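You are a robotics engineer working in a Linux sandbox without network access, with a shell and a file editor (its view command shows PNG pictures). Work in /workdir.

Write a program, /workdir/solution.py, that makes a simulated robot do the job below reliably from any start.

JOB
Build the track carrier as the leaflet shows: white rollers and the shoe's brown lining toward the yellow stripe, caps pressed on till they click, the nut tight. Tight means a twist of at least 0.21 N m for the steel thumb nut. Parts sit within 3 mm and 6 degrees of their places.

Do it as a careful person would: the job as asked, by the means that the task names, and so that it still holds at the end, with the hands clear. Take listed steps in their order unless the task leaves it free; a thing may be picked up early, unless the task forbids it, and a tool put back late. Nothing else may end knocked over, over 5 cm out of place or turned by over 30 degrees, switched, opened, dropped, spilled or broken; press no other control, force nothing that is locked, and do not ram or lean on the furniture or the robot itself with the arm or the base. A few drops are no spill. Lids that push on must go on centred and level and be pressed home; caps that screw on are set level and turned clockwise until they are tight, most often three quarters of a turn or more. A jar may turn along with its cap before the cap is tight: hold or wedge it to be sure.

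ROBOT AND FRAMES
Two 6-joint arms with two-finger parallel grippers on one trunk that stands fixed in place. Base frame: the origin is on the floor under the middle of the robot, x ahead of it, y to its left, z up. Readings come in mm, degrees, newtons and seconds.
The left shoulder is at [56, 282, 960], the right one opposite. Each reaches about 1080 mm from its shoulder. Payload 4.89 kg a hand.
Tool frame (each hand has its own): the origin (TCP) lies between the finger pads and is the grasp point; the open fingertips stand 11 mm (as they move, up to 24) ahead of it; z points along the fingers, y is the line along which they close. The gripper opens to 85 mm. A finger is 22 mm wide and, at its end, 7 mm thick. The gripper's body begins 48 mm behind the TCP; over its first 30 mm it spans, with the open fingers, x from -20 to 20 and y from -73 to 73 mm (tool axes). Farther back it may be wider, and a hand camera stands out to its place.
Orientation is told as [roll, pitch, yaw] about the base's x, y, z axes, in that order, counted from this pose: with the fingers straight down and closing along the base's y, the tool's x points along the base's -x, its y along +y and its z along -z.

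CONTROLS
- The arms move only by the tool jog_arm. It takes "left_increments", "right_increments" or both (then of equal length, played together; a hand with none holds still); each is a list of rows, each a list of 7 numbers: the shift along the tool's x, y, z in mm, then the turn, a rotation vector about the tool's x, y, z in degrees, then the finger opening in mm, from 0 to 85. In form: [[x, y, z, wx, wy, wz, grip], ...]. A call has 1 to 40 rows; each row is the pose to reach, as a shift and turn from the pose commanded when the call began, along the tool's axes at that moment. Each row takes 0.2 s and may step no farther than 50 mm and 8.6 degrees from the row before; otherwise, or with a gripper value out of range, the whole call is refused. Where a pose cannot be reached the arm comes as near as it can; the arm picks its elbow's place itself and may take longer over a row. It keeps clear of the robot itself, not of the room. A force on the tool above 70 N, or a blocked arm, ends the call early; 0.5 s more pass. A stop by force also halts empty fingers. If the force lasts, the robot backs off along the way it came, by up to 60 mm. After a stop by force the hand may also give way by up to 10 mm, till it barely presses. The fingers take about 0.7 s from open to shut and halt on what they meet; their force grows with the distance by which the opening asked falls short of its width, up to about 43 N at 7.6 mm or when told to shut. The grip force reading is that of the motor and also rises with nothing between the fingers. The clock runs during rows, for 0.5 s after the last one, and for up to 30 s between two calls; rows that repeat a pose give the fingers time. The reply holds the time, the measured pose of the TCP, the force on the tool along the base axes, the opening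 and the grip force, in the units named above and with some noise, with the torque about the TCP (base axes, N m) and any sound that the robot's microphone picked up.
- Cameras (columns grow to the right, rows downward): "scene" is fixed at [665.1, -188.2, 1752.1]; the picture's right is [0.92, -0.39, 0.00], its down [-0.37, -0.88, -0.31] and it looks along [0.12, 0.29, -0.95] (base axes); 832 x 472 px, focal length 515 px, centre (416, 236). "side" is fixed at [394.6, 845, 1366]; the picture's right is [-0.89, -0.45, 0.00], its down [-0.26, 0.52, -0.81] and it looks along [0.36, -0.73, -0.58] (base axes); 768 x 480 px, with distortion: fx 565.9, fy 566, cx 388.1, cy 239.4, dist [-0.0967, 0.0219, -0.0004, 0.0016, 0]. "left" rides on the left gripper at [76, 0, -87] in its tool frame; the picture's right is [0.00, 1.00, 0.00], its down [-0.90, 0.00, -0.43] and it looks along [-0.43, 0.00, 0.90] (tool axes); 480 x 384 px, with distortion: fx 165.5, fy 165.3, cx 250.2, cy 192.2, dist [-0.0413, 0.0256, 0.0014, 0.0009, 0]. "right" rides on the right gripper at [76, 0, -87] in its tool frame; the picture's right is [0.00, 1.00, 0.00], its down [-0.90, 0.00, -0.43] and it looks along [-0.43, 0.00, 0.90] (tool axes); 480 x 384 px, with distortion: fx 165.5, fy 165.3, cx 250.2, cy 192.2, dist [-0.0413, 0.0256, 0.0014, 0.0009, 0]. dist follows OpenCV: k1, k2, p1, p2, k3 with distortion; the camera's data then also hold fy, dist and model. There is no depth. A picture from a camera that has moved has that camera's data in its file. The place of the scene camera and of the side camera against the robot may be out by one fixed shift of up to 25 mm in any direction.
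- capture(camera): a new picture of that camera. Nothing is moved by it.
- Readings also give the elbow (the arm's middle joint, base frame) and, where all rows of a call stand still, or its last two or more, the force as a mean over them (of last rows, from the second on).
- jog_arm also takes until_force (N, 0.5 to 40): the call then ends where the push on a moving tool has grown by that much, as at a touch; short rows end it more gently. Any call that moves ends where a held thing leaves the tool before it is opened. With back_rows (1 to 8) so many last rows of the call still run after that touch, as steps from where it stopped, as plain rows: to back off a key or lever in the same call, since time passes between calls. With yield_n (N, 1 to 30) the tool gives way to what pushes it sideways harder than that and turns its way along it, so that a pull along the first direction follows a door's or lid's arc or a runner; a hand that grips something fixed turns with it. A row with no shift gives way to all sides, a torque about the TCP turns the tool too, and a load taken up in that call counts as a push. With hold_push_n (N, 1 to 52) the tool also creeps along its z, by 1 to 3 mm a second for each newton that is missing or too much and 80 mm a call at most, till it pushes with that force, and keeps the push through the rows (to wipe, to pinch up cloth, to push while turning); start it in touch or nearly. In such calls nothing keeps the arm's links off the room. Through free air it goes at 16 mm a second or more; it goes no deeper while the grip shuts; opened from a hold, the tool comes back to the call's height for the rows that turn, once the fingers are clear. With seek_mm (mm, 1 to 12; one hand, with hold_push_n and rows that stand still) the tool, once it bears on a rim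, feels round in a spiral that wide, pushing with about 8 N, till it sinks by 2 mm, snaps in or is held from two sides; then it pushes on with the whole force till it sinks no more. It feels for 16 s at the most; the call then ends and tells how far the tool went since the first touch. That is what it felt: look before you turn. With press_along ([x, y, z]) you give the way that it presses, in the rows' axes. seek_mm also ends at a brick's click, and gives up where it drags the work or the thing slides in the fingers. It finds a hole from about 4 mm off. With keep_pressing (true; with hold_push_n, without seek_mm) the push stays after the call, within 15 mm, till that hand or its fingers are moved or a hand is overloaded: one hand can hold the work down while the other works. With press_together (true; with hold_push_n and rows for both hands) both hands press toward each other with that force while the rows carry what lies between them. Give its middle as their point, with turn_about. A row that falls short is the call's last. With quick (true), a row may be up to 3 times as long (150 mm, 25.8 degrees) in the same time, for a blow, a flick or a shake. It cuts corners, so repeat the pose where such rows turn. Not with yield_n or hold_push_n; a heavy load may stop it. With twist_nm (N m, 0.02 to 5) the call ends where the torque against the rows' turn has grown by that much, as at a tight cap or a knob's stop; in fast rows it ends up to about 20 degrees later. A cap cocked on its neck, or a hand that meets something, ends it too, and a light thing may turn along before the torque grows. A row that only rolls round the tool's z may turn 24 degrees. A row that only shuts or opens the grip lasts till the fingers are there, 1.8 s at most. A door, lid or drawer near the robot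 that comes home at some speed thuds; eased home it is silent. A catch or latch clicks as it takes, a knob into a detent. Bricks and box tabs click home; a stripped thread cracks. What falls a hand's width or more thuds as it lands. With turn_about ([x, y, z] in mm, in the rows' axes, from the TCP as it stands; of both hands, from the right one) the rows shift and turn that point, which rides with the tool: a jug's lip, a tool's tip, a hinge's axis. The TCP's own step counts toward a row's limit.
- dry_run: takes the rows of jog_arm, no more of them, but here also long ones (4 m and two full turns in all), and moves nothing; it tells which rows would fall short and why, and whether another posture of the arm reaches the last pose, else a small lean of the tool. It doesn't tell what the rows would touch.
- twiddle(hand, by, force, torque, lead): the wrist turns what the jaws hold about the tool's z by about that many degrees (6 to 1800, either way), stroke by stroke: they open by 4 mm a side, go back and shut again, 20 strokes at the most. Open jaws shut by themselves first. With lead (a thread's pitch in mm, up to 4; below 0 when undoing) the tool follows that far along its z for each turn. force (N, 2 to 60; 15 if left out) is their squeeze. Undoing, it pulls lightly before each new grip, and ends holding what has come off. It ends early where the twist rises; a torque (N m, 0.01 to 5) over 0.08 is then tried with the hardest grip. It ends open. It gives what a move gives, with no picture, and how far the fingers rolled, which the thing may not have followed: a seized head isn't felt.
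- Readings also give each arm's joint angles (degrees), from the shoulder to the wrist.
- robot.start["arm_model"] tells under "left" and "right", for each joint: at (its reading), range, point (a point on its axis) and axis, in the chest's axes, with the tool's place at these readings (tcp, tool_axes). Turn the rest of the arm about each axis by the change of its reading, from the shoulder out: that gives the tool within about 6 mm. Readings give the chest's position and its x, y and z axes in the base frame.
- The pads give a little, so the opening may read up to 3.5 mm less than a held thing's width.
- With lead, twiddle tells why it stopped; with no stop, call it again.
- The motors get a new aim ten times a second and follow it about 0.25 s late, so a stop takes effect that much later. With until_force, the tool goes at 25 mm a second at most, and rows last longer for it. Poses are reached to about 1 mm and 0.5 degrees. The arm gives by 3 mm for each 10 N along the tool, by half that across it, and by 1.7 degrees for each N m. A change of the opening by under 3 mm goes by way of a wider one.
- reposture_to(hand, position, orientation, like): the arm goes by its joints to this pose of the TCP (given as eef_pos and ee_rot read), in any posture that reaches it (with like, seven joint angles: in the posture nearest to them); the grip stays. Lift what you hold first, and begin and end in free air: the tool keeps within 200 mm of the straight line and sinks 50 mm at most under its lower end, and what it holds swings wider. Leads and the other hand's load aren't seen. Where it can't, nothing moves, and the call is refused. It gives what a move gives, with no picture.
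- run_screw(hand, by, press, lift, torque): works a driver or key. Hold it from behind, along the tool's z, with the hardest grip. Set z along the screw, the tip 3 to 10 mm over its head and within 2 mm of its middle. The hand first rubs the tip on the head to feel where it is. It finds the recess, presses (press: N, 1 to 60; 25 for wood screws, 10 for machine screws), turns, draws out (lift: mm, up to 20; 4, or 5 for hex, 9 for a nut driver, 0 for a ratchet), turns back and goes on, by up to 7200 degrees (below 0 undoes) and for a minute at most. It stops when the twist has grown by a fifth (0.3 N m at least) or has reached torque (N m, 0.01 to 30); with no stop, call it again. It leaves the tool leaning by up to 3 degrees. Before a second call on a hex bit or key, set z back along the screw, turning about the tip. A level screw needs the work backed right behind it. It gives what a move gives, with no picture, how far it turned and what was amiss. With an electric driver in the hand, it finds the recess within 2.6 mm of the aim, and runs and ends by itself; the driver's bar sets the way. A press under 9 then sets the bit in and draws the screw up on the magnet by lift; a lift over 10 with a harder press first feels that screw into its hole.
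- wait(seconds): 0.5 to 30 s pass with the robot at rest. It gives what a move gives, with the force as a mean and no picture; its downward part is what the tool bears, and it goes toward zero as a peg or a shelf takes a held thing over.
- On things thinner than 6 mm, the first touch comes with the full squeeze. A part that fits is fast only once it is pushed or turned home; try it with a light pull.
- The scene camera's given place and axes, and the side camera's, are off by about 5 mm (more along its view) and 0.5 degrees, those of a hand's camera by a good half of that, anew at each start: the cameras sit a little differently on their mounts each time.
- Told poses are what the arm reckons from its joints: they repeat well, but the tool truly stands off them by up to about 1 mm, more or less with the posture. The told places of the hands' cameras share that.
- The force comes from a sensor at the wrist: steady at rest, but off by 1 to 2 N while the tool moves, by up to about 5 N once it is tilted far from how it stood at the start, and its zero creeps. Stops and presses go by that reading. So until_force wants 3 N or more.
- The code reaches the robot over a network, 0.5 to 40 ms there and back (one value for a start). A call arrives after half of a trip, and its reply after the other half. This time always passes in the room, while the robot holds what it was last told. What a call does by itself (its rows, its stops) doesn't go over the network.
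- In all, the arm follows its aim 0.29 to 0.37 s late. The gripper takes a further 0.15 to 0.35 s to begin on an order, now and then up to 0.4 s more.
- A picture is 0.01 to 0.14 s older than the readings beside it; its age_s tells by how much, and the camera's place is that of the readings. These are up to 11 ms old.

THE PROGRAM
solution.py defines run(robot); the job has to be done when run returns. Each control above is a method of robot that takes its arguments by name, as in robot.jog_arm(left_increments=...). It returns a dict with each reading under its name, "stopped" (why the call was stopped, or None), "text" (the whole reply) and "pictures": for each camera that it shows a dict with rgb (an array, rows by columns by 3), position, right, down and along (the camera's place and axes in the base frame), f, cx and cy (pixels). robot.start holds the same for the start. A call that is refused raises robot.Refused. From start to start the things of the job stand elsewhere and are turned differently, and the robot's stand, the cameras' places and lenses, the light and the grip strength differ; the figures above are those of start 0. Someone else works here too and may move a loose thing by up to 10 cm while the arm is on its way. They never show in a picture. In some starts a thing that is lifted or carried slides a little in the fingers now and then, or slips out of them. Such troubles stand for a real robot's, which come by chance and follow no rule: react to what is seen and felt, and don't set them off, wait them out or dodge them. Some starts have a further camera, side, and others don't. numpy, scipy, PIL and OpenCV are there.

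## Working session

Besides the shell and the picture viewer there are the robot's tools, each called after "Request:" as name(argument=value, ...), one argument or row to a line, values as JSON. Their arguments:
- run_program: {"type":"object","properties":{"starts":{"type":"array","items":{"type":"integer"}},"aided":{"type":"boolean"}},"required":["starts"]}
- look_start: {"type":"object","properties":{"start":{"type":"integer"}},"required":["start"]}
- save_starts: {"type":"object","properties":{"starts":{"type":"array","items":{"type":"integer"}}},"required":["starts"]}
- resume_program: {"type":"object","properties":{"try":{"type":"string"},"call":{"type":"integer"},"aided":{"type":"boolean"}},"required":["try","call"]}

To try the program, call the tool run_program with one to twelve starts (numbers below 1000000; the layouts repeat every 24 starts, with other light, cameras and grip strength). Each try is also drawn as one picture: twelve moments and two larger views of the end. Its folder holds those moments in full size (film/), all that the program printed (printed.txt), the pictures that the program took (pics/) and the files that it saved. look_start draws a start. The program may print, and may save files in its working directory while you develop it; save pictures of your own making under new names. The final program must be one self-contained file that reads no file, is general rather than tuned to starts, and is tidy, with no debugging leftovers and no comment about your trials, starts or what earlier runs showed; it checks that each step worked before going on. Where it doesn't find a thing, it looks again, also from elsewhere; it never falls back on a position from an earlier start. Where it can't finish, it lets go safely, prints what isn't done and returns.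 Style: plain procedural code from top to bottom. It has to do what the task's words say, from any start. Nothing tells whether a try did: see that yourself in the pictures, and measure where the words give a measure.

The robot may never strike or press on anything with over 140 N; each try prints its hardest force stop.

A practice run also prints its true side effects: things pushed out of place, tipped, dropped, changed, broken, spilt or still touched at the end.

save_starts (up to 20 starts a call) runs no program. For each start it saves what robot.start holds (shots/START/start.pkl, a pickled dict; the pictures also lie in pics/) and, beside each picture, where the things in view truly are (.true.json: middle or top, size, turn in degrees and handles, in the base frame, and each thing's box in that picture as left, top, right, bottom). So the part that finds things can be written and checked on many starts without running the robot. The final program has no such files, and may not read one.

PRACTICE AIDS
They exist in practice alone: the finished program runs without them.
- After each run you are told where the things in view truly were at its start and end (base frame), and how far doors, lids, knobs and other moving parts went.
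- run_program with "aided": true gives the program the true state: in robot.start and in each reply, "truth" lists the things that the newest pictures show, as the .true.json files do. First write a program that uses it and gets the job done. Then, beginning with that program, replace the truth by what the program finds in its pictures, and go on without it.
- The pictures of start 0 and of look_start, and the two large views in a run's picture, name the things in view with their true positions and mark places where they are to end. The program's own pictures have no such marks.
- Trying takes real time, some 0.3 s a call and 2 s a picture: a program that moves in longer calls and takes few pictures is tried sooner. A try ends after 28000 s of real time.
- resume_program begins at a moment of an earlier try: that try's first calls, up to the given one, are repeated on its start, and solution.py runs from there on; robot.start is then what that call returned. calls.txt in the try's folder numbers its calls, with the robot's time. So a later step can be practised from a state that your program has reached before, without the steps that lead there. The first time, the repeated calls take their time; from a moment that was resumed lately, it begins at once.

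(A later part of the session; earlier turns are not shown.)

```bash
cd /workdir/dev; cat p2_vision.py p3_models.py
```

```text
# ---------------------------------------------------------------- pictures

BENCH_COLOUR = np.array([115.0, 135.0, 160.0])
# Each channel mixes red, green and blue; beside it stands the step that a clear edge makes in it.
CHANNELS = {"light": ((0.33, 0.34, 0.33), 30.0), "blue": ((0.0, 0.0, 1.0), 35.0), "warm": ((1.0, 0.0, -1.0), 14.0),
            "red": ((1.0, -1.5, 0.5), 45.0), "green": ((-0.7, 1.0, -0.3), 22.0), "yellow": ((0.5, 0.5, -1.0), 45.0)}


def picture_from(hand):
    """A picture of a hand's camera, with the tool's pose at that moment."""
    picture = act("capture", camera=hand)["pictures"][hand]
    told = Rotation.from_matrix(np.array([picture["right"], picture["down"], picture["along"]]).T).as_matrix()
    axes = told @ CAMERA_AXES.T
    view = {"hand": hand, "rgb": picture["rgb"].astype(np.float32), "axes": axes,
            "tcp": np.asarray(picture["position"], float) - axes @ CAMERA_PLACE,
            "pose": measured(hand), "opening": float(reading(hand, "opening")),
            "focal": np.array([picture["f"], picture.get("fy", picture["f"])]),
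            "centre": np.array([picture["cx"], picture["cy"]]), "dist": np.array(picture.get("dist", np.zeros(5)), float)}
    balance(view)
    return view


def balance(view):
    """Scales the colours so that the bench, the bluest of the large surfaces, looks the same in every picture."""
    rows, columns = np.mgrid[4:view["rgb"].shape[0]:6, 4:view["rgb"].shape[1]:6]
    spots = on_plane(view, np.stack([columns.ravel(), rows.ravel()], -1), BENCH)
    colours = view["rgb"][rows.ravel(), columns.ravel()]
    colours = colours[(spots[:, 0] > 570) & (spots[:, 0] < 1100) & (np.abs(spots[:, 1]) < 600) & in_sight(view, spots)]
    if len(colours) > 100:
        colours = colours[colours.sum(1) > 0.5 * np.percentile(colours.sum(1), 75)]
        blueness = (colours[:, 2] - colours[:, 0]) / colours.sum(1)
        bench = colours[np.abs(blueness - np.percentile(blueness, 80)) < 0.03]
        view["rgb"] = (view["rgb"] * BENCH_COLOUR / np.median(bench, axis=0)).astype(np.float32)


def camera(view, mount=None):
    """The camera's place and axes, put right by the measured error of its mount."""
    mount = state[view["hand"]]["mount"] if mount is None else mount
    axes = view["axes"] @ CAMERA_AXES @ turn(mount[3:], 1.0)
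    return view["tcp"] + view["axes"] @ (CAMERA_PLACE + mount[:3]), axes


def project(view, points, mount=None):
    place, axes = camera(view, mount)
    q = (points - place) @ axes
    depth = np.maximum(q[..., 2], 1.0)
    x, y = np.clip(q[..., 0] / depth, -3, 3), np.clip(q[..., 1] / depth, -3, 3)
    k1, k2, p1, p2, k3 = view["dist"]
    r = x * x + y * y
    gain = 1.0 + r * (k1 + r * (k2 + r * k3))
    bent = [x * gain + 2 * p1 * x * y + p2 * (r + 2 * x * x), y * gain + p1 * (r + 2 * y * y) + 2 * p2 * x * y]
    return np.stack(bent, -1) * view["focal"] + view["centre"]


def on_plane(view, pixels, z):
    """Where the pixels' rays meet the level plane at height z."""
    place, axes = camera(view)
    flat = ((np.asarray(pixels, float) - view["centre"]) / view["focal"]).reshape(-1, 1, 2)
    flat = cv2.undistortPoints(flat, np.eye(3), view["dist"]).reshape(-1, 2)
    rays = np.column_stack([flat, np.ones(len(flat))]) @ axes.T
    return place + rays * ((z - place[2]) / np.minimum(rays[:, 2], -1e-3))[:, None]


def in_sight(view, points):
    """Which points lie in the picture and are not hidden by the hand's own fingers and body."""
    pixels = project(view, points)
    size = np.array(view["rgb"].shape[1::-1])
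    seen = np.all((pixels > 4) & (pixels < size - 5), axis=-1)
    eye = CAMERA_PLACE + state[view["hand"]]["mount"][:3]
    rays = (points - view["tcp"]) @ view["axes"] - eye
    tip = fingertip(view["opening"])
    for x in (12.0, -12.0):
        share = (x - eye[0]) / np.minimum(rays[..., 0], -1e-6)
        side = np.abs(eye[1] + share * rays[..., 1]) - view["opening"] / 2
        back = tip - (eye[2] + share * rays[..., 2])
        finger = (back > -2.0) & (side > -1.5) & (side < 16.0 + np.maximum(0.3 * back, 1.6 * (back - 18.0)))
        seen &= ~((share < 1.0) & (finger | (back > tip + 22.0)))
    return seen


def sample(image, pixels):
    flat = pixels.reshape(-1, pixels.shape[-2], 2).astype(np.float32)
    values = cv2.remap(image, flat, None, cv2.INTER_LINEAR, borderMode=cv2.BORDER_REPLICATE)
    return values.reshape(pixels.shape[:-1] + image.shape[2:])


def channel(view, name):
    """A colour channel, scaled so that a clear edge is a step of one. A leading minus turns it over."""
    if name not in view:
        if name == "any":
            view[name] = np.dstack([channel(view, "light"), channel(view, "warm")])
        elif name[0] == "-":
            view[name] = -channel(view, name[1:])
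        else:
            mix, step = CHANNELS[name]
            view[name] = cv2.GaussianBlur(view["rgb"] @ np.array(mix, np.float32) / step, (0, 0), 0.55)[..., None]
    return view[name]


def step_across(view, name, pixels, normals, width):
    """How far the channel falls from just inside these pixels to just outside; for "any", how far it changes."""
    image = channel(view, name)
    fall = sample(image, pixels - width * normals) - sample(image, pixels + width * normals)
    return np.linalg.norm(fall, axis=-1) if name == "any" else fall[..., 0]


# ---------------------------------------------------------------- fitting outlines to edges
# An outline is (channel, points, tangents) in a thing's own frame. Seen from the camera it runs
# anticlockwise round the side on which the channel is higher.

def polyline(name, corners, spacing, margin=2.0):
    points, tangents = [], []
    for a, b in zip(np.array(corners[:-1], float), np.array(corners[1:], float)):
        length = np.linalg.norm(b - a)
        steps = np.linspace(margin, length - margin, max(2, int(length / spacing)))
        points.append(a + steps[:, None] * unit(b - a))
        tangents.append(np.tile(unit(b - a), (len(steps), 1)))
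    return name, np.vstack(points), np.vstack(tangents)


def circle(name, radius, z, count, facing=1.0, x=0.0):
    angles = np.linspace(0, 2 * np.pi, count, endpoint=False)
    cos, sin = np.cos(angles), np.sin(angles)
    return (name, np.column_stack([x + radius * cos, radius * sin, np.full(count, z)]),
            facing * np.column_stack([-sin, cos, np.zeros(count)]))


def silhouette(name, corners, eye, spacing):
    """The outline of the convex body with these corners, as seen from the eye."""
    sight = unit(corners.mean(0) - eye)
    right = unit(np.cross(sight, [0.31, 0.57, 0.76]))
    rays = corners - eye
    flat = np.column_stack([rays @ right, rays @ np.cross(right, sight)]) / (rays @ sight)[:, None]
    loop = corners[cv2.convexHull((flat * 1000).astype(np.float32), clockwise=False, returnPoints=False)[:, 0]]
    sides = np.roll(loop, -1, axis=0) - loop
    ends = np.cumsum(np.linalg.norm(np.cross(sides, sight), axis=1) + 1e-6)
    marks = (np.arange(int(ends[-1] / spacing)) + 0.5) * ends[-1] / int(ends[-1] / spacing)
    side = np.searchsorted(ends, marks)
    share = 1.0 - (ends[side] - marks) / np.diff(ends, prepend=0.0)[side]
    return name, loop[side] + share[:, None] * sides[side], unit(sides[side])


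def image_outline(view, points, tangents, mount=None):
    """The pixels of points on an outline, and its outward normals: a pixel long, or more where it shows large."""
    pixels = project(view, points, mount)
    along = project(view, points + 0.3 * tangents, mount) - pixels
    along = unit(along) * max(1.0, np.median(np.linalg.norm(along, axis=-1)) / 0.4)
    return pixels, np.stack([-along[..., 1], along[..., 0]], -1)


def nearest_edges(view, name, pixels, normals, reach):
    """The best edge along each normal: where it lies, and how clear it is, from 0 to 1."""
    offsets = np.arange(-reach - 0.25, reach + 0.3, 0.25)
    line = pixels[:, None] + offsets[:, None] * normals[:, None]
    beside = np.stack([normals[:, 1], -normals[:, 0]], -1)[:, None] * 0.7
    steps = sum(step_across(view, name, line + k * beside, normals[:, None], 0.8) for k in (-1, 0, 1)) / 3
    steps = ndimage.gaussian_filter1d(steps, 1.5, axis=1, mode="nearest")
    before, peak, after = steps[:, :-2], steps[:, 1:-1], steps[:, 2:]
    merit = np.where((peak >= before) & (peak >= after), np.sqrt(np.maximum(peak, 0)), 0.0)
    merit *= 1.0 - 0.35 * (offsets[1:-1] / reach) ** 2
    best = (np.arange(len(pixels)), merit.argmax(1))
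    bend = np.minimum(before[best] - 2 * peak[best] + after[best], -1e-6)
    offset = offsets[1:-1][best[1]] + 0.25 * np.clip(0.5 * (before[best] - after[best]) / bend, -1, 1)
    return pixels + offset[:, None] * normals, np.tanh(np.maximum(peak[best], 0) * 1.3) * (merit[best] > 0)


def fit_outlines(sights, start, spread, reaches, mount_of=lambda values: None):
    """Fits values so that outlines fall on edges; returns the values and how well they then do, from 0 to 1.

    Each sight is (view, outlines for an eye in the thing's frame, the thing's place and axes for the values).
    The spread says how far each value is expected to be from its start; zero fixes it.
    """
    start, spread = np.array(start, float), np.array(spread, float)
    values, free, match = start.copy(), spread > 0, 0.0
    for reach in reaches:
        found = []
        for view, outlines, frame in sights:
            place, axes = frame(values)
            parts = []
            for name, points, tangents in outlines((camera(view, mount_of(values))[0] - place) @ axes):
                seen = np.ones(len(points), bool) if outlines is view.get("own") else in_sight(view, points @ axes.T + place)
                if seen.any():
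                    pixels, normals = image_outline(view, points[seen] @ axes.T + place, tangents[seen] @ axes.T, mount_of(values))
                    parts.append((points[seen], normals, *nearest_edges(view, name, pixels, normals, reach)))
            if parts:
                found.append((view, frame, *map(np.concatenate, zip(*parts))))
        if sum(len(entry[2]) for entry in found) < 12:
            return values, 0.0
        clear = np.concatenate([entry[-1] for entry in found])

        def misses(trial):
            rows = []
            for view, frame, points, normals, edges, _ in found:
                place, axes = frame(trial)
                gaps = project(view, points @ axes.T + place, mount_of(trial)) - edges
                rows.append(np.sum(gaps * normals, axis=1) / np.sum(normals ** 2, axis=1))
            return np.concatenate(rows)

        def strain(change):
            trial = start.copy()
            trial[free] += change
            softness = 0.2 + 0.1 * reach
            weighted = misses(trial) * clear ** 2
            return np.r_[np.sign(weighted) * softness * np.sqrt(np.log1p((weighted / softness) ** 2)), 0.5 * change / spread[free]]

        values[free] = start[free] + least_squares(strain, (values - start)[free], x_scale="jac", max_nfev=15).x
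        match = float(np.mean(clear * np.exp(-(misses(values) / 0.8) ** 2)))
    return values, match


# ---------------------------------------------------------------- the deck
# Its frame lies in the middle of the plate's top, with x along the plate and the stripe toward -y.

PLATE_TOP = BENCH + 14.2
PLATE = (107.5, 55.0)
STRIPE = -46.1
FAR_AXLES = [(-80.0, 34.0), (80.0, 34.0)]
STRIPE_AXLES = [(-80.0, -34.0), (80.0, -34.0)]
GUIDE_PINS = [(-35.0, 0.0), (35.0, 0.0)]
STUD = (0.0, 0.0)
PIN_HEIGHT = {**dict.fromkeys(FAR_AXLES + STRIPE_AXLES, 27.0), **dict.fromkeys(GUIDE_PINS, 36.0), STUD: 51.0}


def deck_frame(deck):
    return np.array(deck[:3]), turn(UP, deck[3])


def on_deck(spot, height=0.0):
    place, axes = deck_frame(state["deck"])
    return place + axes @ [spot[0], spot[1], height]


def rectangle(left, right, near, far, z):
    return np.array([(left, near, z), (right, near, z), (right, far, z), (left, far, z), (left, near, z)], float)


def deck_outlines(eye):
    """The stripe, and those edges of the plate that show against what lies beyond."""
    outlines = [polyline("yellow", rectangle(-54.9, 54.9, STRIPE - 5.9, STRIPE + 5.9, 0.0), 1.6)]
    corners = rectangle(-107.2, 107.2, -54.9, 55.2, -0.7)
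    edges = [(corners[0], corners[0] + [48, 0, 0]), (corners[1] - [48, 0, 0], corners[1]), *zip(corners[1:], corners[2:])]
    return outlines + [polyline("warm", [a, b], 3.5, 4.0) for a, b in edges if (eye - a) @ np.cross(unit(b - a), UP) < -4.0]


def outline_scores(view, outlines, place, axes, places):
    """For each of some places near the given one, the summed clearness of the outlines there; and their count."""
    total, count = np.zeros(len(places)), 0
    shifts = (project(view, places) - project(view, place))[:, None]
    for name, points, tangents in outlines((camera(view)[0] - place) @ axes):
        points, tangents = points @ axes.T + place, tangents @ axes.T
        seen = in_sight(view, points)
        if seen.any():
            pixels, normals = image_outline(view, points[seen], tangents[seen])
            total += np.tanh(np.maximum(step_across(view, name, pixels + shifts, normals, 1.3), -0.3)).sum(1)
            count += int(seen.sum())
    return total, count


def stripes(view):
    """The middles and the directions of the yellow patches that may be the deck's stripe."""
    rgb = view["rgb"]
    yellow = (np.minimum(rgb[..., 0], rgb[..., 1]) - rgb[..., 2]) / (rgb.sum(2) + 1.0) > 0.19
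    labels, count = ndimage.label(yellow)
    for label in 1 + np.flatnonzero(ndimage.sum(yellow, labels, range(1, count + 1)) > 60):
        spots = on_plane(view, np.argwhere(labels == label)[:, ::-1], PLATE_TOP)
        middle = spots.mean(0)
        along, across = np.linalg.svd(spots - middle, full_matrices=False)[2][:2]
        if 50 < np.ptp(spots @ along) < 130 and np.ptp(spots @ across) < 22 and 540 < middle[0] < 1080:
            yield from ((middle, bearing(along)), (middle, bearing(-along)))


def spot_deck(views):
    """The deck's pose [x, y, z, yaw] that puts most of its outline on edges in one of the views, and how well it fits."""
    found = [(0.0, None, 0.0)]
    for view in views:
        for middle, yaw in stripes(view):
            axes = turn(UP, yaw)
            place = middle - STRIPE * axes[:, 1]
            places = place + np.arange(-30, 31, 1.5)[:, None] * axes[:, 0]
            place = places[outline_scores(view, deck_outlines, place, axes, places)[0].argmax()]
            deck, match = fit_outlines([(view, deck_outlines, deck_frame)], [*place, yaw], [5, 5, 0, 3], (5, 3, 1.5))
            found.append((outline_scores(view, deck_outlines, *deck_frame(deck), deck[None, :3])[0][0], deck, match))
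    return max(found, key=lambda entry: entry[0])[1:]


# ---------------------------------------------------------------- the hands' cameras

def finger_sight(view, ahead=lambda values: 0.0):
    """The far edges of the two pads, whose place in the tool's frame is known."""
    tip, y = fingertip(view["opening"]) - 1.2, view["opening"] / 2 + 0.08
    pads = [[(10, y, tip), (-11, y, tip), (-11, y, tip - 34)], [(-11, -y, tip - 34), (-11, -y, tip), (10, -y, tip)]]
    view["own"] = lambda eye: [polyline("-light", pad, 1.3) for pad in pads]
    return view, view["own"], lambda values: (view["tcp"] + ahead(values) * view["axes"][:, 2], view["axes"])


def mount_from_fingers(hand, views):
    """Measures how the camera sits on its mount from the pads, seen at different openings."""
    sights = [finger_sight(view) for view in views]
    fits = [fit_outlines(sights, [x, y, 0, 0, 0, 0], [8, 8, 8, 0, 0, 0], (6, 3, 1.5), lambda values: values)
            for x in (-6, 0, 6) for y in (-4, 0, 4)]
    state[hand]["mount"], match = max(fits, key=lambda fit: fit[1])
    return match


def mount_from_deck(hand, views):
    """Refines the mount together with the deck's pose from views all round it. Returns how well they agree."""
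    sights = [(view, deck_outlines, lambda values: deck_frame(values[6:10])) for view in views]
    sights += [finger_sight(view, lambda values: values[10]) for view in views]
    values, match = fit_outlines(sights, [*state[hand]["mount"], *state["deck"], 0.0],
                                 [3, 3, 3, 0.5, 0.5, 0.5, 5, 5, 0, 2, 2], (4, 2, 1.5), lambda values: values[:6])
    if match > 0.5:
        state[hand]["mount"], state["deck"] = values[:6], values[6:10]
    return match


# ---------------------------------------------------------------- the parts
# A part's frame lies in the middle of its bore, with z toward its top. The shoe's x runs along it, with the
# lining toward -y. Rims (radius, z) span the body; rings (channel, radius, z) show on the top and the bottom.
# The rim that lies in the part's own shade looks smaller than it is.

GROOVED_RINGS = [("any", 19.7, 8.0), ("red", 12.0, 8.0), ("-red", 7.0, 8.0)]
WHITE_RINGS = [("any", 15.7, 8.0), ("-blue", 8.9, 8.0), ("-light", 4.5, 8.0)]
PARTS = {
    "grooved roller": {"width": 40.0, "height": 16.0, "colour": "any", "rims": [(20.0, -8.0), (20.0, 8.0)],
                       "top": GROOVED_RINGS, "bottom": GROOVED_RINGS},
    "white roller": {"width": 32.0, "height": 16.0, "colour": "any", "rims": [(16.0, -8.0), (16.0, 8.0)],
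                     "top": WHITE_RINGS, "bottom": WHITE_RINGS},
    "cap": {"width": 16.6, "height": 14.0, "colour": "red", "rims": [(8.3, -7.0), (8.15, 3.7), (7.1, 7.0)],
            "top": [], "bottom": [], "shade": 0.5},
    "spring": {"width": 15.6, "height": 24.0, "colour": "green", "rims": [(7.2, -12.0), (7.6, 0.0), (7.2, 12.0)],
               "top": [("-light", 4.8, 12.0)], "bottom": [("-light", 4.8, 12.0)], "shade": 1.4},
    "shoe": {"width": 32.0, "height": 14.0},
    "nut": {"width": 28.0, "height": 14.0, "colour": "any", "rims": [(7.0, -7.0), (14.0, -3.0), (14.0, 7.0)],
            "top": [("any", 13.8, 7.0), ("-light", 4.0, 7.0)],
            "bottom": [("any", 13.8, 3.0), ("any", 7.0, 7.0), ("-light", 4.0, 7.0)]},
}
ONE_WAY_UP = ("cap", "nut")
LIKELY_TILTS = ([0, 0.1, 11, 13, 70, 89.9, 90, 90.1, 179.9, 180], [0.06, -1, -1, 0, 0, -0.1, 0.03, -1, -1, 0.05])
LINING = 4.0


def shoe_outlines(eye):
    """The black body's ends and back, the line where the lining meets it, and the lining's outer edge."""
    corners = rectangle(-52.0, 52.0, -14.0, 14.0, 7.0)
    outlines = [polyline("-light", [a, b] - 14.0 * UP * ((eye - a) @ np.cross(b - a, UP) > 0), spacing, 4.0)
                for a, b, spacing in zip(corners[1:], corners[2:], (1.2, 3.0, 1.2))]
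    lining = rectangle(-48.0, 48.0, -14.0 - LINING, -14.0, 7.0)
    return outlines + [polyline("warm", lining[2:4], 3.0), polyline("warm", lining[:2] - 14.0 * UP * (eye[1] < -18.0), 5.0)]


def part_outlines(kind):
    """A function that gives the part's outlines for an eye in its frame."""
    model = PARTS[kind]

    def round_part(eye):
        facing = np.sign(eye[2])
        steepness = (abs(eye[2]) - model["height"] / 2) / np.linalg.norm(eye)
        rings = model["top" if facing > 0 else "bottom"] if steepness > 0.3 else []
        outlines = [circle(name, radius, facing * z, int(14 + 1.5 * radius), facing) for name, radius, z in rings]
        if model["colour"] != "any" or not rings:
            shade = model.get("shade", 0.0) * (steepness > 0.3)
            rims = np.vstack([circle(None, radius - shade * (z * facing < 0), z, 24)[1] for radius, z in model["rims"]])
            outlines.append(silhouette(model["colour"], rims, eye, 1.5 + model["width"] / 32))
        return outlines

    return shoe_outlines if kind == "shoe" else round_part


def underside(kind, axis):
    """How far below its middle a part with this axis reaches."""
    model = PARTS[kind]
    rims = model.get("rims", [(model["width"] / 2, z * model["height"] / 2) for z in (-1, 1)])
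    return max(radius * np.hypot(axis[0], axis[1]) - z * axis[2] for radius, z in rims)


def tilt(axes):
    return float(np.degrees(np.arccos(np.clip(axes[2, 2], -1.0, 1.0))))


def postures(kind, supports):
    """The ways that a part may rest: its axes, the height of its middle, and how loose that height and its turn are."""
    if kind == "shoe":
        return [(turn(UP, yaw), z + 7.0, [0, 0, 0, 6.0]) for yaw in range(0, 360, 6) for z in supports]
    flat = [(turn([1, 0, 0], angle), [0, 0, 0, 0]) for angle in ((0, 180) if kind in ONE_WAY_UP else (0,))]
    lying = [(turn(UP, yaw) @ turn([1, 0, 0], 90), [0, 0, 0, 10.0]) for yaw in range(0, 360, 20)]
    leaning = [(turn(UP, yaw) @ turn([1, 0, 0], angle), [2.0, 8.0, 8.0, 8.0]) for yaw in range(0, 360, 30) for angle in (20, 42)]
    return ([(axes, z + underside(kind, axes[:, 2]), loose) for axes, loose in flat + lying for z in supports]
            + [(axes, supports[0] + underside(kind, axes[:, 2]), loose) for axes, loose in leaning])


def fit_part(kind, views, place, axes, spread, reaches=(4, 2, 1.5)):
    """Fits a part's place and turn, starting from the given ones."""
    def frame(values):
        return values[:3], turn(values[3:], 1.0) @ axes

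    values, match = fit_outlines([(view, part_outlines(kind), frame) for view in views], [*place, 0, 0, 0], spread, reaches)
    return {"kind": kind, "place": values[:3], "axes": frame(values)[1], "match": match}


def openness(part, views, end):
    """Above zero where this end of a cap shows a dark bore, below zero where it shows none, zero where it is not seen."""
    votes = []
    for view in views:
        facing = unit(camera(view)[0] - part["place"]) @ part["axes"][:, 2] * end
        if facing > 0.3:
            face = np.vstack([circle(None, radius, 6.5 * end, 6 * radius)[1] for radius in (1, 3, 5)])
            light = sample(channel(view, "light"), project(view, part["place"] + face @ part["axes"].T))
            votes.append((facing, 0.78 - light.min() / max(np.percentile(light, 70), 0.1)))
    return max(votes)[1] if votes else 0.0


def lining_redness(part, views, side):
    """How red the strip along one side of the shoe's body is."""
    strip = polyline(None, [(-45.0, 16.0 * side, 6.0), (45.0, 16.0 * side, 6.0)], 3.0)[1] @ part["axes"].T + part["place"]
    colours = np.vstack([sample(view["rgb"], project(view, strip))[in_sight(view, strip)] for view in views])
    return float(np.median(colours[:, 0] / (colours.sum(1) + 20.0))) if len(colours) else 0.0


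def recognise(kind, views, near, supports):
    """The pose in which a part of this kind near the given point best explains the views."""
    outlines = part_outlines(kind)
    grid = np.array([(x, y, 0.0) for x in np.arange(-12, 12.1, 1.5) for y in np.arange(-12, 12.1, 1.5)])
    guesses = []
    for axes, z, loose in postures(kind, supports):
        place = np.array([near[0], near[1], z])
        totals, counts = zip(*(outline_scores(view, outlines, place, axes, place + grid) for view in views))
        scores = sum(totals) / max(sum(counts), 30)
        guesses.append((scores.max(), place + grid[scores.argmax()], axes, loose))
    guesses.sort(key=lambda guess: -guess[0])
    upright = [guess for guess in guesses[5:] if tilt(guess[2]) < 1.0][:1]
    fits = [fit_part(kind, views, place, axes, [4.0, 4.0, *loose]) for _, place, axes, loose in guesses[:5] + upright]
    part = max(fits, key=lambda fit: fit["match"] + np.interp(tilt(fit["axes"]), *LIKELY_TILTS))
    if kind == "cap" and openness(part, views, 1) > openness(part, views, -1):
        part["axes"] = part["axes"] @ turn([1, 0, 0], 180)
    if kind == "shoe" and lining_redness(part, views, 1) > lining_redness(part, views, -1):
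        part = fit_part(kind, views, part["place"], part["axes"] @ turn(UP, 180), [4.0, 4.0, 0, 0, 0, 3.0])
    return part
```

```bash
cd /workdir/dev; cat dbg.py sm.py lib.py build.sh mont.py
```

```text
import pickle, time, traceback
np.set_printoptions(precision=1,suppress=True,linewidth=200)
DATA=[]; TAG=[]
KN={'grooved steel roller':'grooved roller','white roller':'white roller','red axle cap':'cap','green spring':'spring','steel thumb nut':'nut','belt shoe':'shoe','carrier deck':'deck'}
def log(*a):
    with open('log.txt','a') as f: print(f"{state['reply']['clock']:5.0f}",*a,file=f)
def tr_of(r):
    t=r.get('truth',[]); return t['things'] if isinstance(t,dict) else t
def near_truth(p,kind):
    c=[t for t in state.get('truth',[]) if KN.get(t['name'])==kind]
    return min(c,key=lambda t:np.linalg.norm(np.array(t['centre'])-p)) if c else None
def wrapf(name,after,before=None):
    f=globals()[name]
    def g(*a,**k):
        TAG.append(name)
        if before: before(*a,**k)
        try: r=f(*a,**k)
        finally: TAG.pop()
        if after: after(r,*a,**k)
        return r
    globals()[name]=g
def a_act(r,name,**k):
    if name=='capture': state['truth']=tr_of(r); return
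    ex=[l for l in r['text'].split('\n') if not l.startswith(('left_','right_','clock','chest','left joints allow','right joints allow','stopped in','truth','strokes'))]
    s=(r['stopped'] or '')
    if 'changed by as much' in s or 'it sank and' in s: s=''
    if s or ex: log('     !',TAG[-1:],s[:110],' '.join(ex)[:170])
wrapf('act',a_act)
CALLS=[]
def a_move(r,h,*g,**k):
    R=state['reply']; CALLS.append(dict(t=R['clock'],tag=list(TAG),h=h,goal=np.array(g[-1]) if g else None,cmd=state[h]['pose'].copy(),meas=measured(h),op=float(R[h+'_opening']),grip=state[h]['grip'],F=reading(h,'ft_force'),T=reading(h,'wrist_torque'),r=r,k=k,text=R['text'][-300:]))
wrapf('move',a_move)
wrapf('twist_borne',lambda r:log('   twist',round(r,2),[round(float(c['T'][2]),2) for c in CALLS if 'twist_borne' in c['tag']]))
def a_pic(v,h):
    w={k:x for k,x in v.items() if k!='rgb'}; w['jpg']=cv2.imencode('.png',np.clip(v['rgb'],0,255).astype(np.uint8))[1]; w['mount']=state[h]['mount'].copy(); w['deck']=state['deck']; w['clock']=state['reply']['clock']
    DATA.append((list(TAG),w,state['truth'])); v['n']=len(DATA)-1
wrapf('picture_from',a_pic)
wrapf('mount_from_fingers',lambda r,h,v:log('fingers',h,round(r,2),state[h]['mount'][:3]))
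wrapf('mount_from_deck',lambda r,h,v:log('deckcal',round(r,2),state[h]['mount'],state['deck']))
wrapf('survey',lambda r:log('SURVEY',r,state['deck'],' '.join(f"{t['kind'][:2]}{t['likeness']:.2f}" for t in state['loose'] if t['likeness']>.3)))
def a_rec(p,kind,views,near,sup):
    t=near_truth(p['place'],kind)
    log('  seen',kind,p['place'],'tilt',round(tilt(p['axes'])),'m',round(p['match'],2),'sup',len(sup),'#',views[0]['n'],views[0]['hand'][0],('T',p['place']-t['centre'],t['tilt']) if t else '',[round(float(openness(p,views,e)),2) for e in(1,-1)] if kind=='cap' and tilt(p['axes'])>1 else '')
wrapf('recognise',a_rec)
wrapf('examine',lambda r,t:r is None and log('  REJECTED',t['kind'],t['place'],round(t['likeness'],2),'#',len(DATA)-3))
def a_plan(g,part,*a):
    if g: log('  plan','mount' if a else 'MOVE',g['hand'][0],g['pose'][3:5],'->',round(g['put_yaw']),round(g['put_lean']),g.get('place',''),'off',g['offset'],'h',round(g['height'],1),'cost',round(g['cost']))
    elif not a: log('  NO PLAN')
wrapf('plan_mounting',a_plan); wrapf('plan_moving',a_plan)
wrapf('pick_up',lambda r,p,g,exactly:(not r) and log('  PICK FAILED',[(round(c['op'],1),round(float(c['meas'][2]-c['goal'][2]),1) if c['goal'] is not None else '',int(bool(c['r']))) for c in CALLS[-3:]],state['lastfit'][0][:2],round(state['lastfit'][1],2),'#',len(DATA)-1))
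def a_sih(r,g,v):
    t=near_truth(v['tcp'],g['kind']); tt=((np.array(t['centre'])-v['tcp'])@v['axes']-g['offset'],t['tilt']) if t else ''
    log('   SLID' if r or (t and tt[0][2]>2.5) else '   hand',round(r,1),'op',v['opening'],'#',v['n'],tt)
wrapf('slid_down',a_sih)
_fo=fit_outlines
def fit_outlines(s,start,spread,reaches,*a):
    r=_fo(s,start,spread,reaches,*a); state['lastfit']=(r[0]-start,r[1])
    if TAG and TAG[-1]=='follow_deck' and (r[1]<.5 or np.abs(r[0]-start).max()>1.5): log('   deck',r[0]-start,round(r[1],2),'#',s[0][0]['n'])
    return r
wrapf('follow_deck',lambda r,v:(r is None or r>4) and log('   DECK MOVED',r and round(r,1),state['deck'],'#',v['n']))
for n in ('spot_deck','view_of','look_at_deck','reach_down','glide'): wrapf(n,None)
wrapf('put_down',lambda r,g:r or log('  LOST ON THE WAY')); wrapf('set_aside',lambda r,g:log('  SET ASIDE'))
wrapf('line_up',lambda r,g,s:r is None and log('  LINE UP FAILED',reading('left','opening')))
wrapf('pull_deck',lambda r:log('  PULLED',r,state['deck']))
wrapf('press_cap_home',lambda r,*a:log('  PRESSED HOME',r))
def rel(g,seated): return (reading('left','eef_pos')-seated[:3])@turn(UP,seated[3])
def b_slide(g,seated,spot): state['cur']=(g,seated)
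wrapf('slide_on',lambda r,g,s,sp:log('   slide',r,rel(g,s),'F',reading('left','ft_force')@turn(UP,s[3]),'op',reading('left','opening')),b_slide)
wrapf('press',lambda r,n,rows,*a,**k:'twist_borne' in TAG or log('    press',n,k,rel(*state['cur']),'F',reading('left','ft_force')),lambda n,rows,*a,**k:k and log('    BEARS',rel(*state['cur'])))
wrapf('tighten_nut',lambda r,*a:log('   tight',r))
def a_sits(r,kind,spot,v):
    t=near_truth(on_deck(spot,20),kind); log('   onpin' if r<(11 if kind=='spring' else 3) or (kind=='nut' and r<10) else '   NOT ON PIN',round(r,1),round(state['lastfit'][1],2),'#',len(DATA)-1,(t['foot_top_z'][0],t['tilt']) if t else '')
wrapf('height_on_pin',a_sits)
wrapf('make_fast',None); wrapf('put_on',None)
wrapf('fit_on',lambda r,k,s:r or log('STEP FAILED'),lambda k,s:log('STEP',k,s))
_run=run
def run(robot):
    t0=time.time()
    try: _run(robot)
    except Exception:
        log(traceback.format_exc()); print('CRASH')
    log('END done',len(state['done']),'pics',len(DATA),'real',round(time.time()-t0),'cpu',round(time.process_time()))
    print('done',len(state['done']))
    pickle.dump(DATA,open('views.pkl','wb')); pickle.dump(CALLS,open('calls.pkl','wb'))
import sys,re,glob
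# compact anomaly digest of run logs
for d in sorted(glob.glob(f'/workdir/runs/{sys.argv[1]}_start*'),key=lambda x:int(x.split('start')[-1])):
    if len(sys.argv)>2 and d.split('start')[-1] not in sys.argv[2].split(','): continue
    L=open(d+'/log.txt').read().split('\n'); print('==',d.split('/')[-1],L[-2].strip()); step=None; n=0; prev=''
    for l in L[:-2]:
        t=l[:5].strip(); b=' '.join(l[5:].split())
        if b.startswith('STEP ') and 'FAILED' not in b: step=b[5:].replace('.0','').replace(' roller','').replace(' ',''); continue
        if re.match(r'(fingers|deckcal|seen|plan mount|hand|slide True|onpin|press|tight True|twist|deck \[|plan MOVE|\! \[.(move|tighten_nut|press).\] (heard: snap|fingers rolled|the left tool|the twist))',b): 
            m=re.match(r'plan MOVE (.)',b)
            if m: print('  ',t,step,'MOVE',m.group(1),re.sub(r'off.*cost','c',b[12:])); n+=1
            prev=b
            continue
        if b.startswith('SURVEY'):
            if step is None: continue
            b=b[:12]
        if b.startswith('REJECTED') and prev.startswith('seen'): b+=' | '+prev[prev.index('tilt'):][:60]
        print('  ',t,step,b[:150]); prev=b; n+=1
        if n>int(sys.argv[3] if len(sys.argv)>3 else 14): print('   ...'); break
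import pickle,glob,sys,time,os
from mont import mont
for f in sorted(glob.glob('/workdir/dev/p[0-9]_*.py')): exec(compile(open(f).read(),f,'exec'))
np.set_printoptions(precision=2,suppress=True,linewidth=170)
state.update(left={'mount':np.zeros(6)},right={'mount':np.zeros(6)})
def load(path):
    D=pickle.load(open(path,'rb'))
    for e in D:
        v=e[1]; v['rgb']=v['rgb'].astype(np.float32); balance(v)
    return D
def bgr(v): return np.clip(v['rgb'][...,::-1],0,255).astype(np.uint8)
def draw(v,outl,place,axes,half=32,scale=5,centre=None,mount=None):
    c=project(v,np.array(place if centre is None else centre,float),mount).astype(int)
    hx,hy=(half,half) if np.isscalar(half) else half
    im=cv2.getRectSubPix(bgr(v),(2*hx+1,2*hy+1),(float(c[0]),float(c[1])))
    im=cv2.resize(im,None,fx=scale,fy=scale,interpolation=cv2.INTER_CUBIC)
    for name,P,T in outl((camera(v,mount)[0]-place)@axes):
        W=P@axes.T+place
        for u,s in zip(project(v,W,mount),in_sight(v,W)):
            q=(u-c+[hx,hy]+.5)*scale
            cv2.circle(im,(int(q[0]),int(q[1])),1,(0,255,255) if s else (255,0,255),-1)
    return im

def loadrun(path):
    D=pickle.load(open(path+'/views.pkl','rb'))
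    return D
def getv(D,i):
    t,w,tr=D[i]; v={k:x for k,x in w.items()}; v['rgb']=cv2.imdecode(w['jpg'],1).astype(np.float32); state[v['hand']]['mount']=v['mount']; return v

KN={'grooved steel roller':'grooved roller','white roller':'white roller','red axle cap':'cap','green spring':'spring','steel thumb nut':'nut','belt shoe':'shoe','carrier deck':'deck'}
def runs(*ns): return [d for n in ns for d in sorted(glob.glob(f'/workdir/runs/{n:03d}_start*'))]
#!/bin/bash
cd /workdir/dev; cat p[0-9]_*.py "$@" > ../solution.py; python3 -m py_compile ../solution.py && echo built $(wc -l < ../solution.py)
import sys,cv2,numpy as np
def mont(ims,cols,scale=1,out='/workdir/v/a.png',labels=None):
    o=[]
    for i,x in enumerate(ims):
        x=cv2.resize(x,None,fx=scale,fy=scale,interpolation=cv2.INTER_CUBIC) if scale!=1 else x.copy()
        if labels: cv2.putText(x,str(labels[i]),(3,14),0,0.5,(0,255,255),1)
        o.append(x)
    H=max(x.shape[0] for x in o);W=max(x.shape[1] for x in o)
    o=[np.pad(x,((0,H-x.shape[0]),(0,W-x.shape[1]),(0,0))) for x in o]
    while len(o)%cols:o.append(o[0]*0)
    cv2.imwrite(out,np.vstack([np.hstack(o[i:i+cols]) for i in range(0,len(o),cols)]))
```

```bash
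cd /workdir/runs/015_start4; awk '$1>=520 && $1<=812' log.txt | cut -c1-260 | head -50; echo; cd ../015_start19; grep -v "stops so far" log.txt | grep -n "STEP\|twist\|tight\|NOT ON\|onpin\|LOST\|SLID\|FAILED\|ASIDE\|thud" | cut -c1-220 | head -120
```

```text
  529   seen nut [ 920.7 -208.1  747. ] tilt 0 m 0.7 sup 1 # 96 r ('T', array([ 0.7, -1.1,  0. ]), 0) 
  529   plan MOVE r [-0.9  0. ] -> 11 0 [ 632.5 -107.5  740. ] off [ 0.   0.  19.9] h 7.0 cost 5
  560   seen nut [ 632.8 -107.8  747. ] tilt 0 m 0.79 sup 1 # 99 l ('T', array([0.8, 0.2, 0. ]), 0) 
  560   plan mount l [-38.7   0. ] -> -20 0  off [ 0.   0.  19.9] h 7.0 cost 0
  571    hand 0.0 op 27.2 # 103 (array([ 0.7, -0.9,  0.1]), 0)
  574    slide True [0.5 0.1 7.4] F [-1.  -0.6  1.3] op 27.2
  579    onpin 7.4 0.82 # 104 (799.0, 0)
  650      ! ['tighten_nut']  fingers rolled: 1050.0
  713      ! ['tighten_nut']  fingers rolled: 900.0
  776      ! ['tighten_nut'] the twist at the wrist rose to the torque asked for fingers rolled: 436.0 stopped: the twist at the wrist rose to the torque asked for
  787    twist -0.02 [0.04, 0.08, 0.2, 0.18, 0.17, 0.13, 0.09, 0.08, -0.02, 0.0]
  789    tight False
  792      ! ['move']  left hand out of reach, approached as far as the arm can: row 13 (row 13: joint 6 at its end (1 is at the shoulder); short by 1.0 mm and 8.0 degrees)
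  792    onpin -0.3 0.2 # 105 (792.0, 0)
  794      ! ['move']  left hand out of reach, approached as far as the arm can: row 2 (row 2: joint 6 at its end (1 is at the shoulder); short by 1.0 mm and 8.0 degrees)
  795    tight False
  797      ! ['move']  left hand out of reach, approached as far as the arm can: row 2 (row 2: joint 6 at its end (1 is at the shoulder); short by 1.0 mm and 8.0 degrees)
  797    onpin -0.5 0.2 # 106 (792.0, 0)
  799      ! ['move']  left hand out of reach, approached as far as the arm can: row 2 (row 2: joint 6 at its end (1 is at the shoulder); short by 1.0 mm and 8.0 degrees)
  800    tight False
  802      ! ['move']  left hand out of reach, approached as far as the arm can: row 2 (row 2: joint 6 at its end (1 is at the shoulder); short by 1.0 mm and 8.0 degrees)
  802    onpin -0.5 0.2 # 107 (792.0, 0)
  804      ! ['move']  left hand out of reach, approached as far as the arm can: row 2 (row 2: joint 6 at its end (1 is at the shoulder); short by 1.0 mm and 8.0 degrees)
  804    tight False
  807      ! ['move']  left hand out of reach, approached as far as the arm can: row 2 (row 2: joint 6 at its end (1 is at the shoulder); short by 14.0 mm and 8.0 degrees)

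5:   66 STEP grooved roller (-80.0, 34.0)
9:   88   LINE UP FAILED 13.1
10:   91    NOT ON PIN inf 0.02 # 26 (740.0, 180)
11:   93    NOT ON PIN inf 0.05 # 27 (740.0, 180)
12:   96    NOT ON PIN inf 0.07 # 28 (740.0, 180)
13:   99    NOT ON PIN inf 0.02 # 29 (740.0, 180)
19:  177    onpin 0.4 0.4 # 47 (757.0, 180)
20:  177 STEP grooved roller (80.0, 34.0)
25:  206    onpin -0.3 0.53 # 53 (757.0, 0)
26:  206 STEP white roller (-80.0, -34.0)
32:  238    onpin -0.2 0.44 # 59 (757.0, 0)
33:  238 STEP white roller (80.0, -34.0)
38:  268    onpin -0.1 0.14 # 65 (757.0, 0)
39:  268 STEP cap (-80.0, 34.0)
42:  295   LOST ON THE WAY
54:  394    onpin -0.8 0.07 # 89 (774.0, 0)
55:  394 STEP cap (80.0, 34.0)
66:  495    onpin -1.2 0.1 # 101 (774.0, 0)
67:  495 STEP cap (-80.0, -34.0)
75:  525    onpin -0.9 0.8 # 107 (774.0, 0)
76:  525 STEP cap (80.0, -34.0)
82:  554    onpin -1.0 0.18 # 113 (774.0, 0)
83:  554 STEP spring (-35.0, 0.0)
97:  633    onpin -2.6 0.09 # 125 (754.0, 0)
98:  633 STEP spring (35.0, 0.0)
123:  911    onpin -0.9 0.39 # 194 (754.0, 180)
124:  911 STEP shoe (0.0, 0.0)
131:  949    onpin -0.1 0.79 # 201 (778.0, 0)
132:  949 STEP nut (0.0, 0.0)
135:  965   LINE UP FAILED 0.0
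136:  968    NOT ON PIN inf 0.13 # 206 (748.0, 0)
137:  970    NOT ON PIN inf 0.2 # 207 (748.0, 0)
139:  973    NOT ON PIN inf 0.06 # 208 (748.0, 0)
140:  976    NOT ON PIN inf 0.18 # 209 (748.0, 0)
149: 1053    onpin 6.1 0.74 # 230 (799.0, 0)
150: 1124      ! ['tighten_nut']  fingers rolled: 1050.0
151: 1187      ! ['tighten_nut']  fingers rolled: 900.0
152: 1224      ! ['tighten_nut'] the twist at the wrist rose to the torque asked for fingers rolled: 226.0 stopped: the twist at the wrist rose to the torque asked for
153: 1237    twist 0.08 [-0.05, -0.08, 0.18, 0.18, 0.15, 0.14, 0.13, 0.1, 0.03, 0.01]
154: 1240    tight False
155: 1242    onpin -2.1 0.11 # 231 (792.0, 0)
156: 1261      ! ['tighten_nut'] the twist at the wrist rose to the torque asked for fingers rolled: 0.0 stopped: the twist at the wrist rose to the torque asked for
157: 1273    twist 0.07 [-0.05, -0.08, 0.18, 0.18, 0.15, 0.14, 0.13, 0.1, 0.03, 0.01, -0.01, 0.0, 0.23, 0.17, 0.14, 0.12, 0.11, 0.08, 0.03, -0.01]
158: 1276    tight False
160: 1278    onpin -0.9 0.11 # 232 (792.0, 0)
161: 1297      ! ['tighten_nut'] the twist at the wrist rose to the torque asked for fingers rolled: 0.0 stopped: the twist at the wrist rose to the torque asked for
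162: 1310    twist 0.08 [-0.05, -0.08, 0.18, 0.18, 0.15, 0.14, 0.13, 0.1, 0.03, 0.01, -0.01, 0.0, 0.23, 0.17, 0.14, 0.12, 0.11, 0.08, 0.03, -0.01, -0.02, 0.0, 0.23, 0.22, 0.17, 0.16, 0.12, 0.07, 0.06, 0.0]
163: 1312    tight False
164: 1315    onpin -1.4 0.14 # 233 (792.0, 0)
165: 1334      ! ['tighten_nut'] the twist at the wrist rose to the torque asked for fingers rolled: 16.0 stopped: the twist at the wrist rose to the torque asked for
166: 1346    twist 0.07 [-0.05, -0.08, 0.18, 0.18, 0.15, 0.14, 0.13, 0.1, 0.03, 0.01, -0.01, 0.0, 0.23, 0.17, 0.14, 0.12, 0.11, 0.08, 0.03, -0.01, -0.02, 0.0, 0.23, 0.22, 0.17, 0.16, 0.12, 0.07, 0.06, 0.0, 0.0, 0.04, 0.2
167: 1348    tight False
199: 1673 STEP FAILED
```

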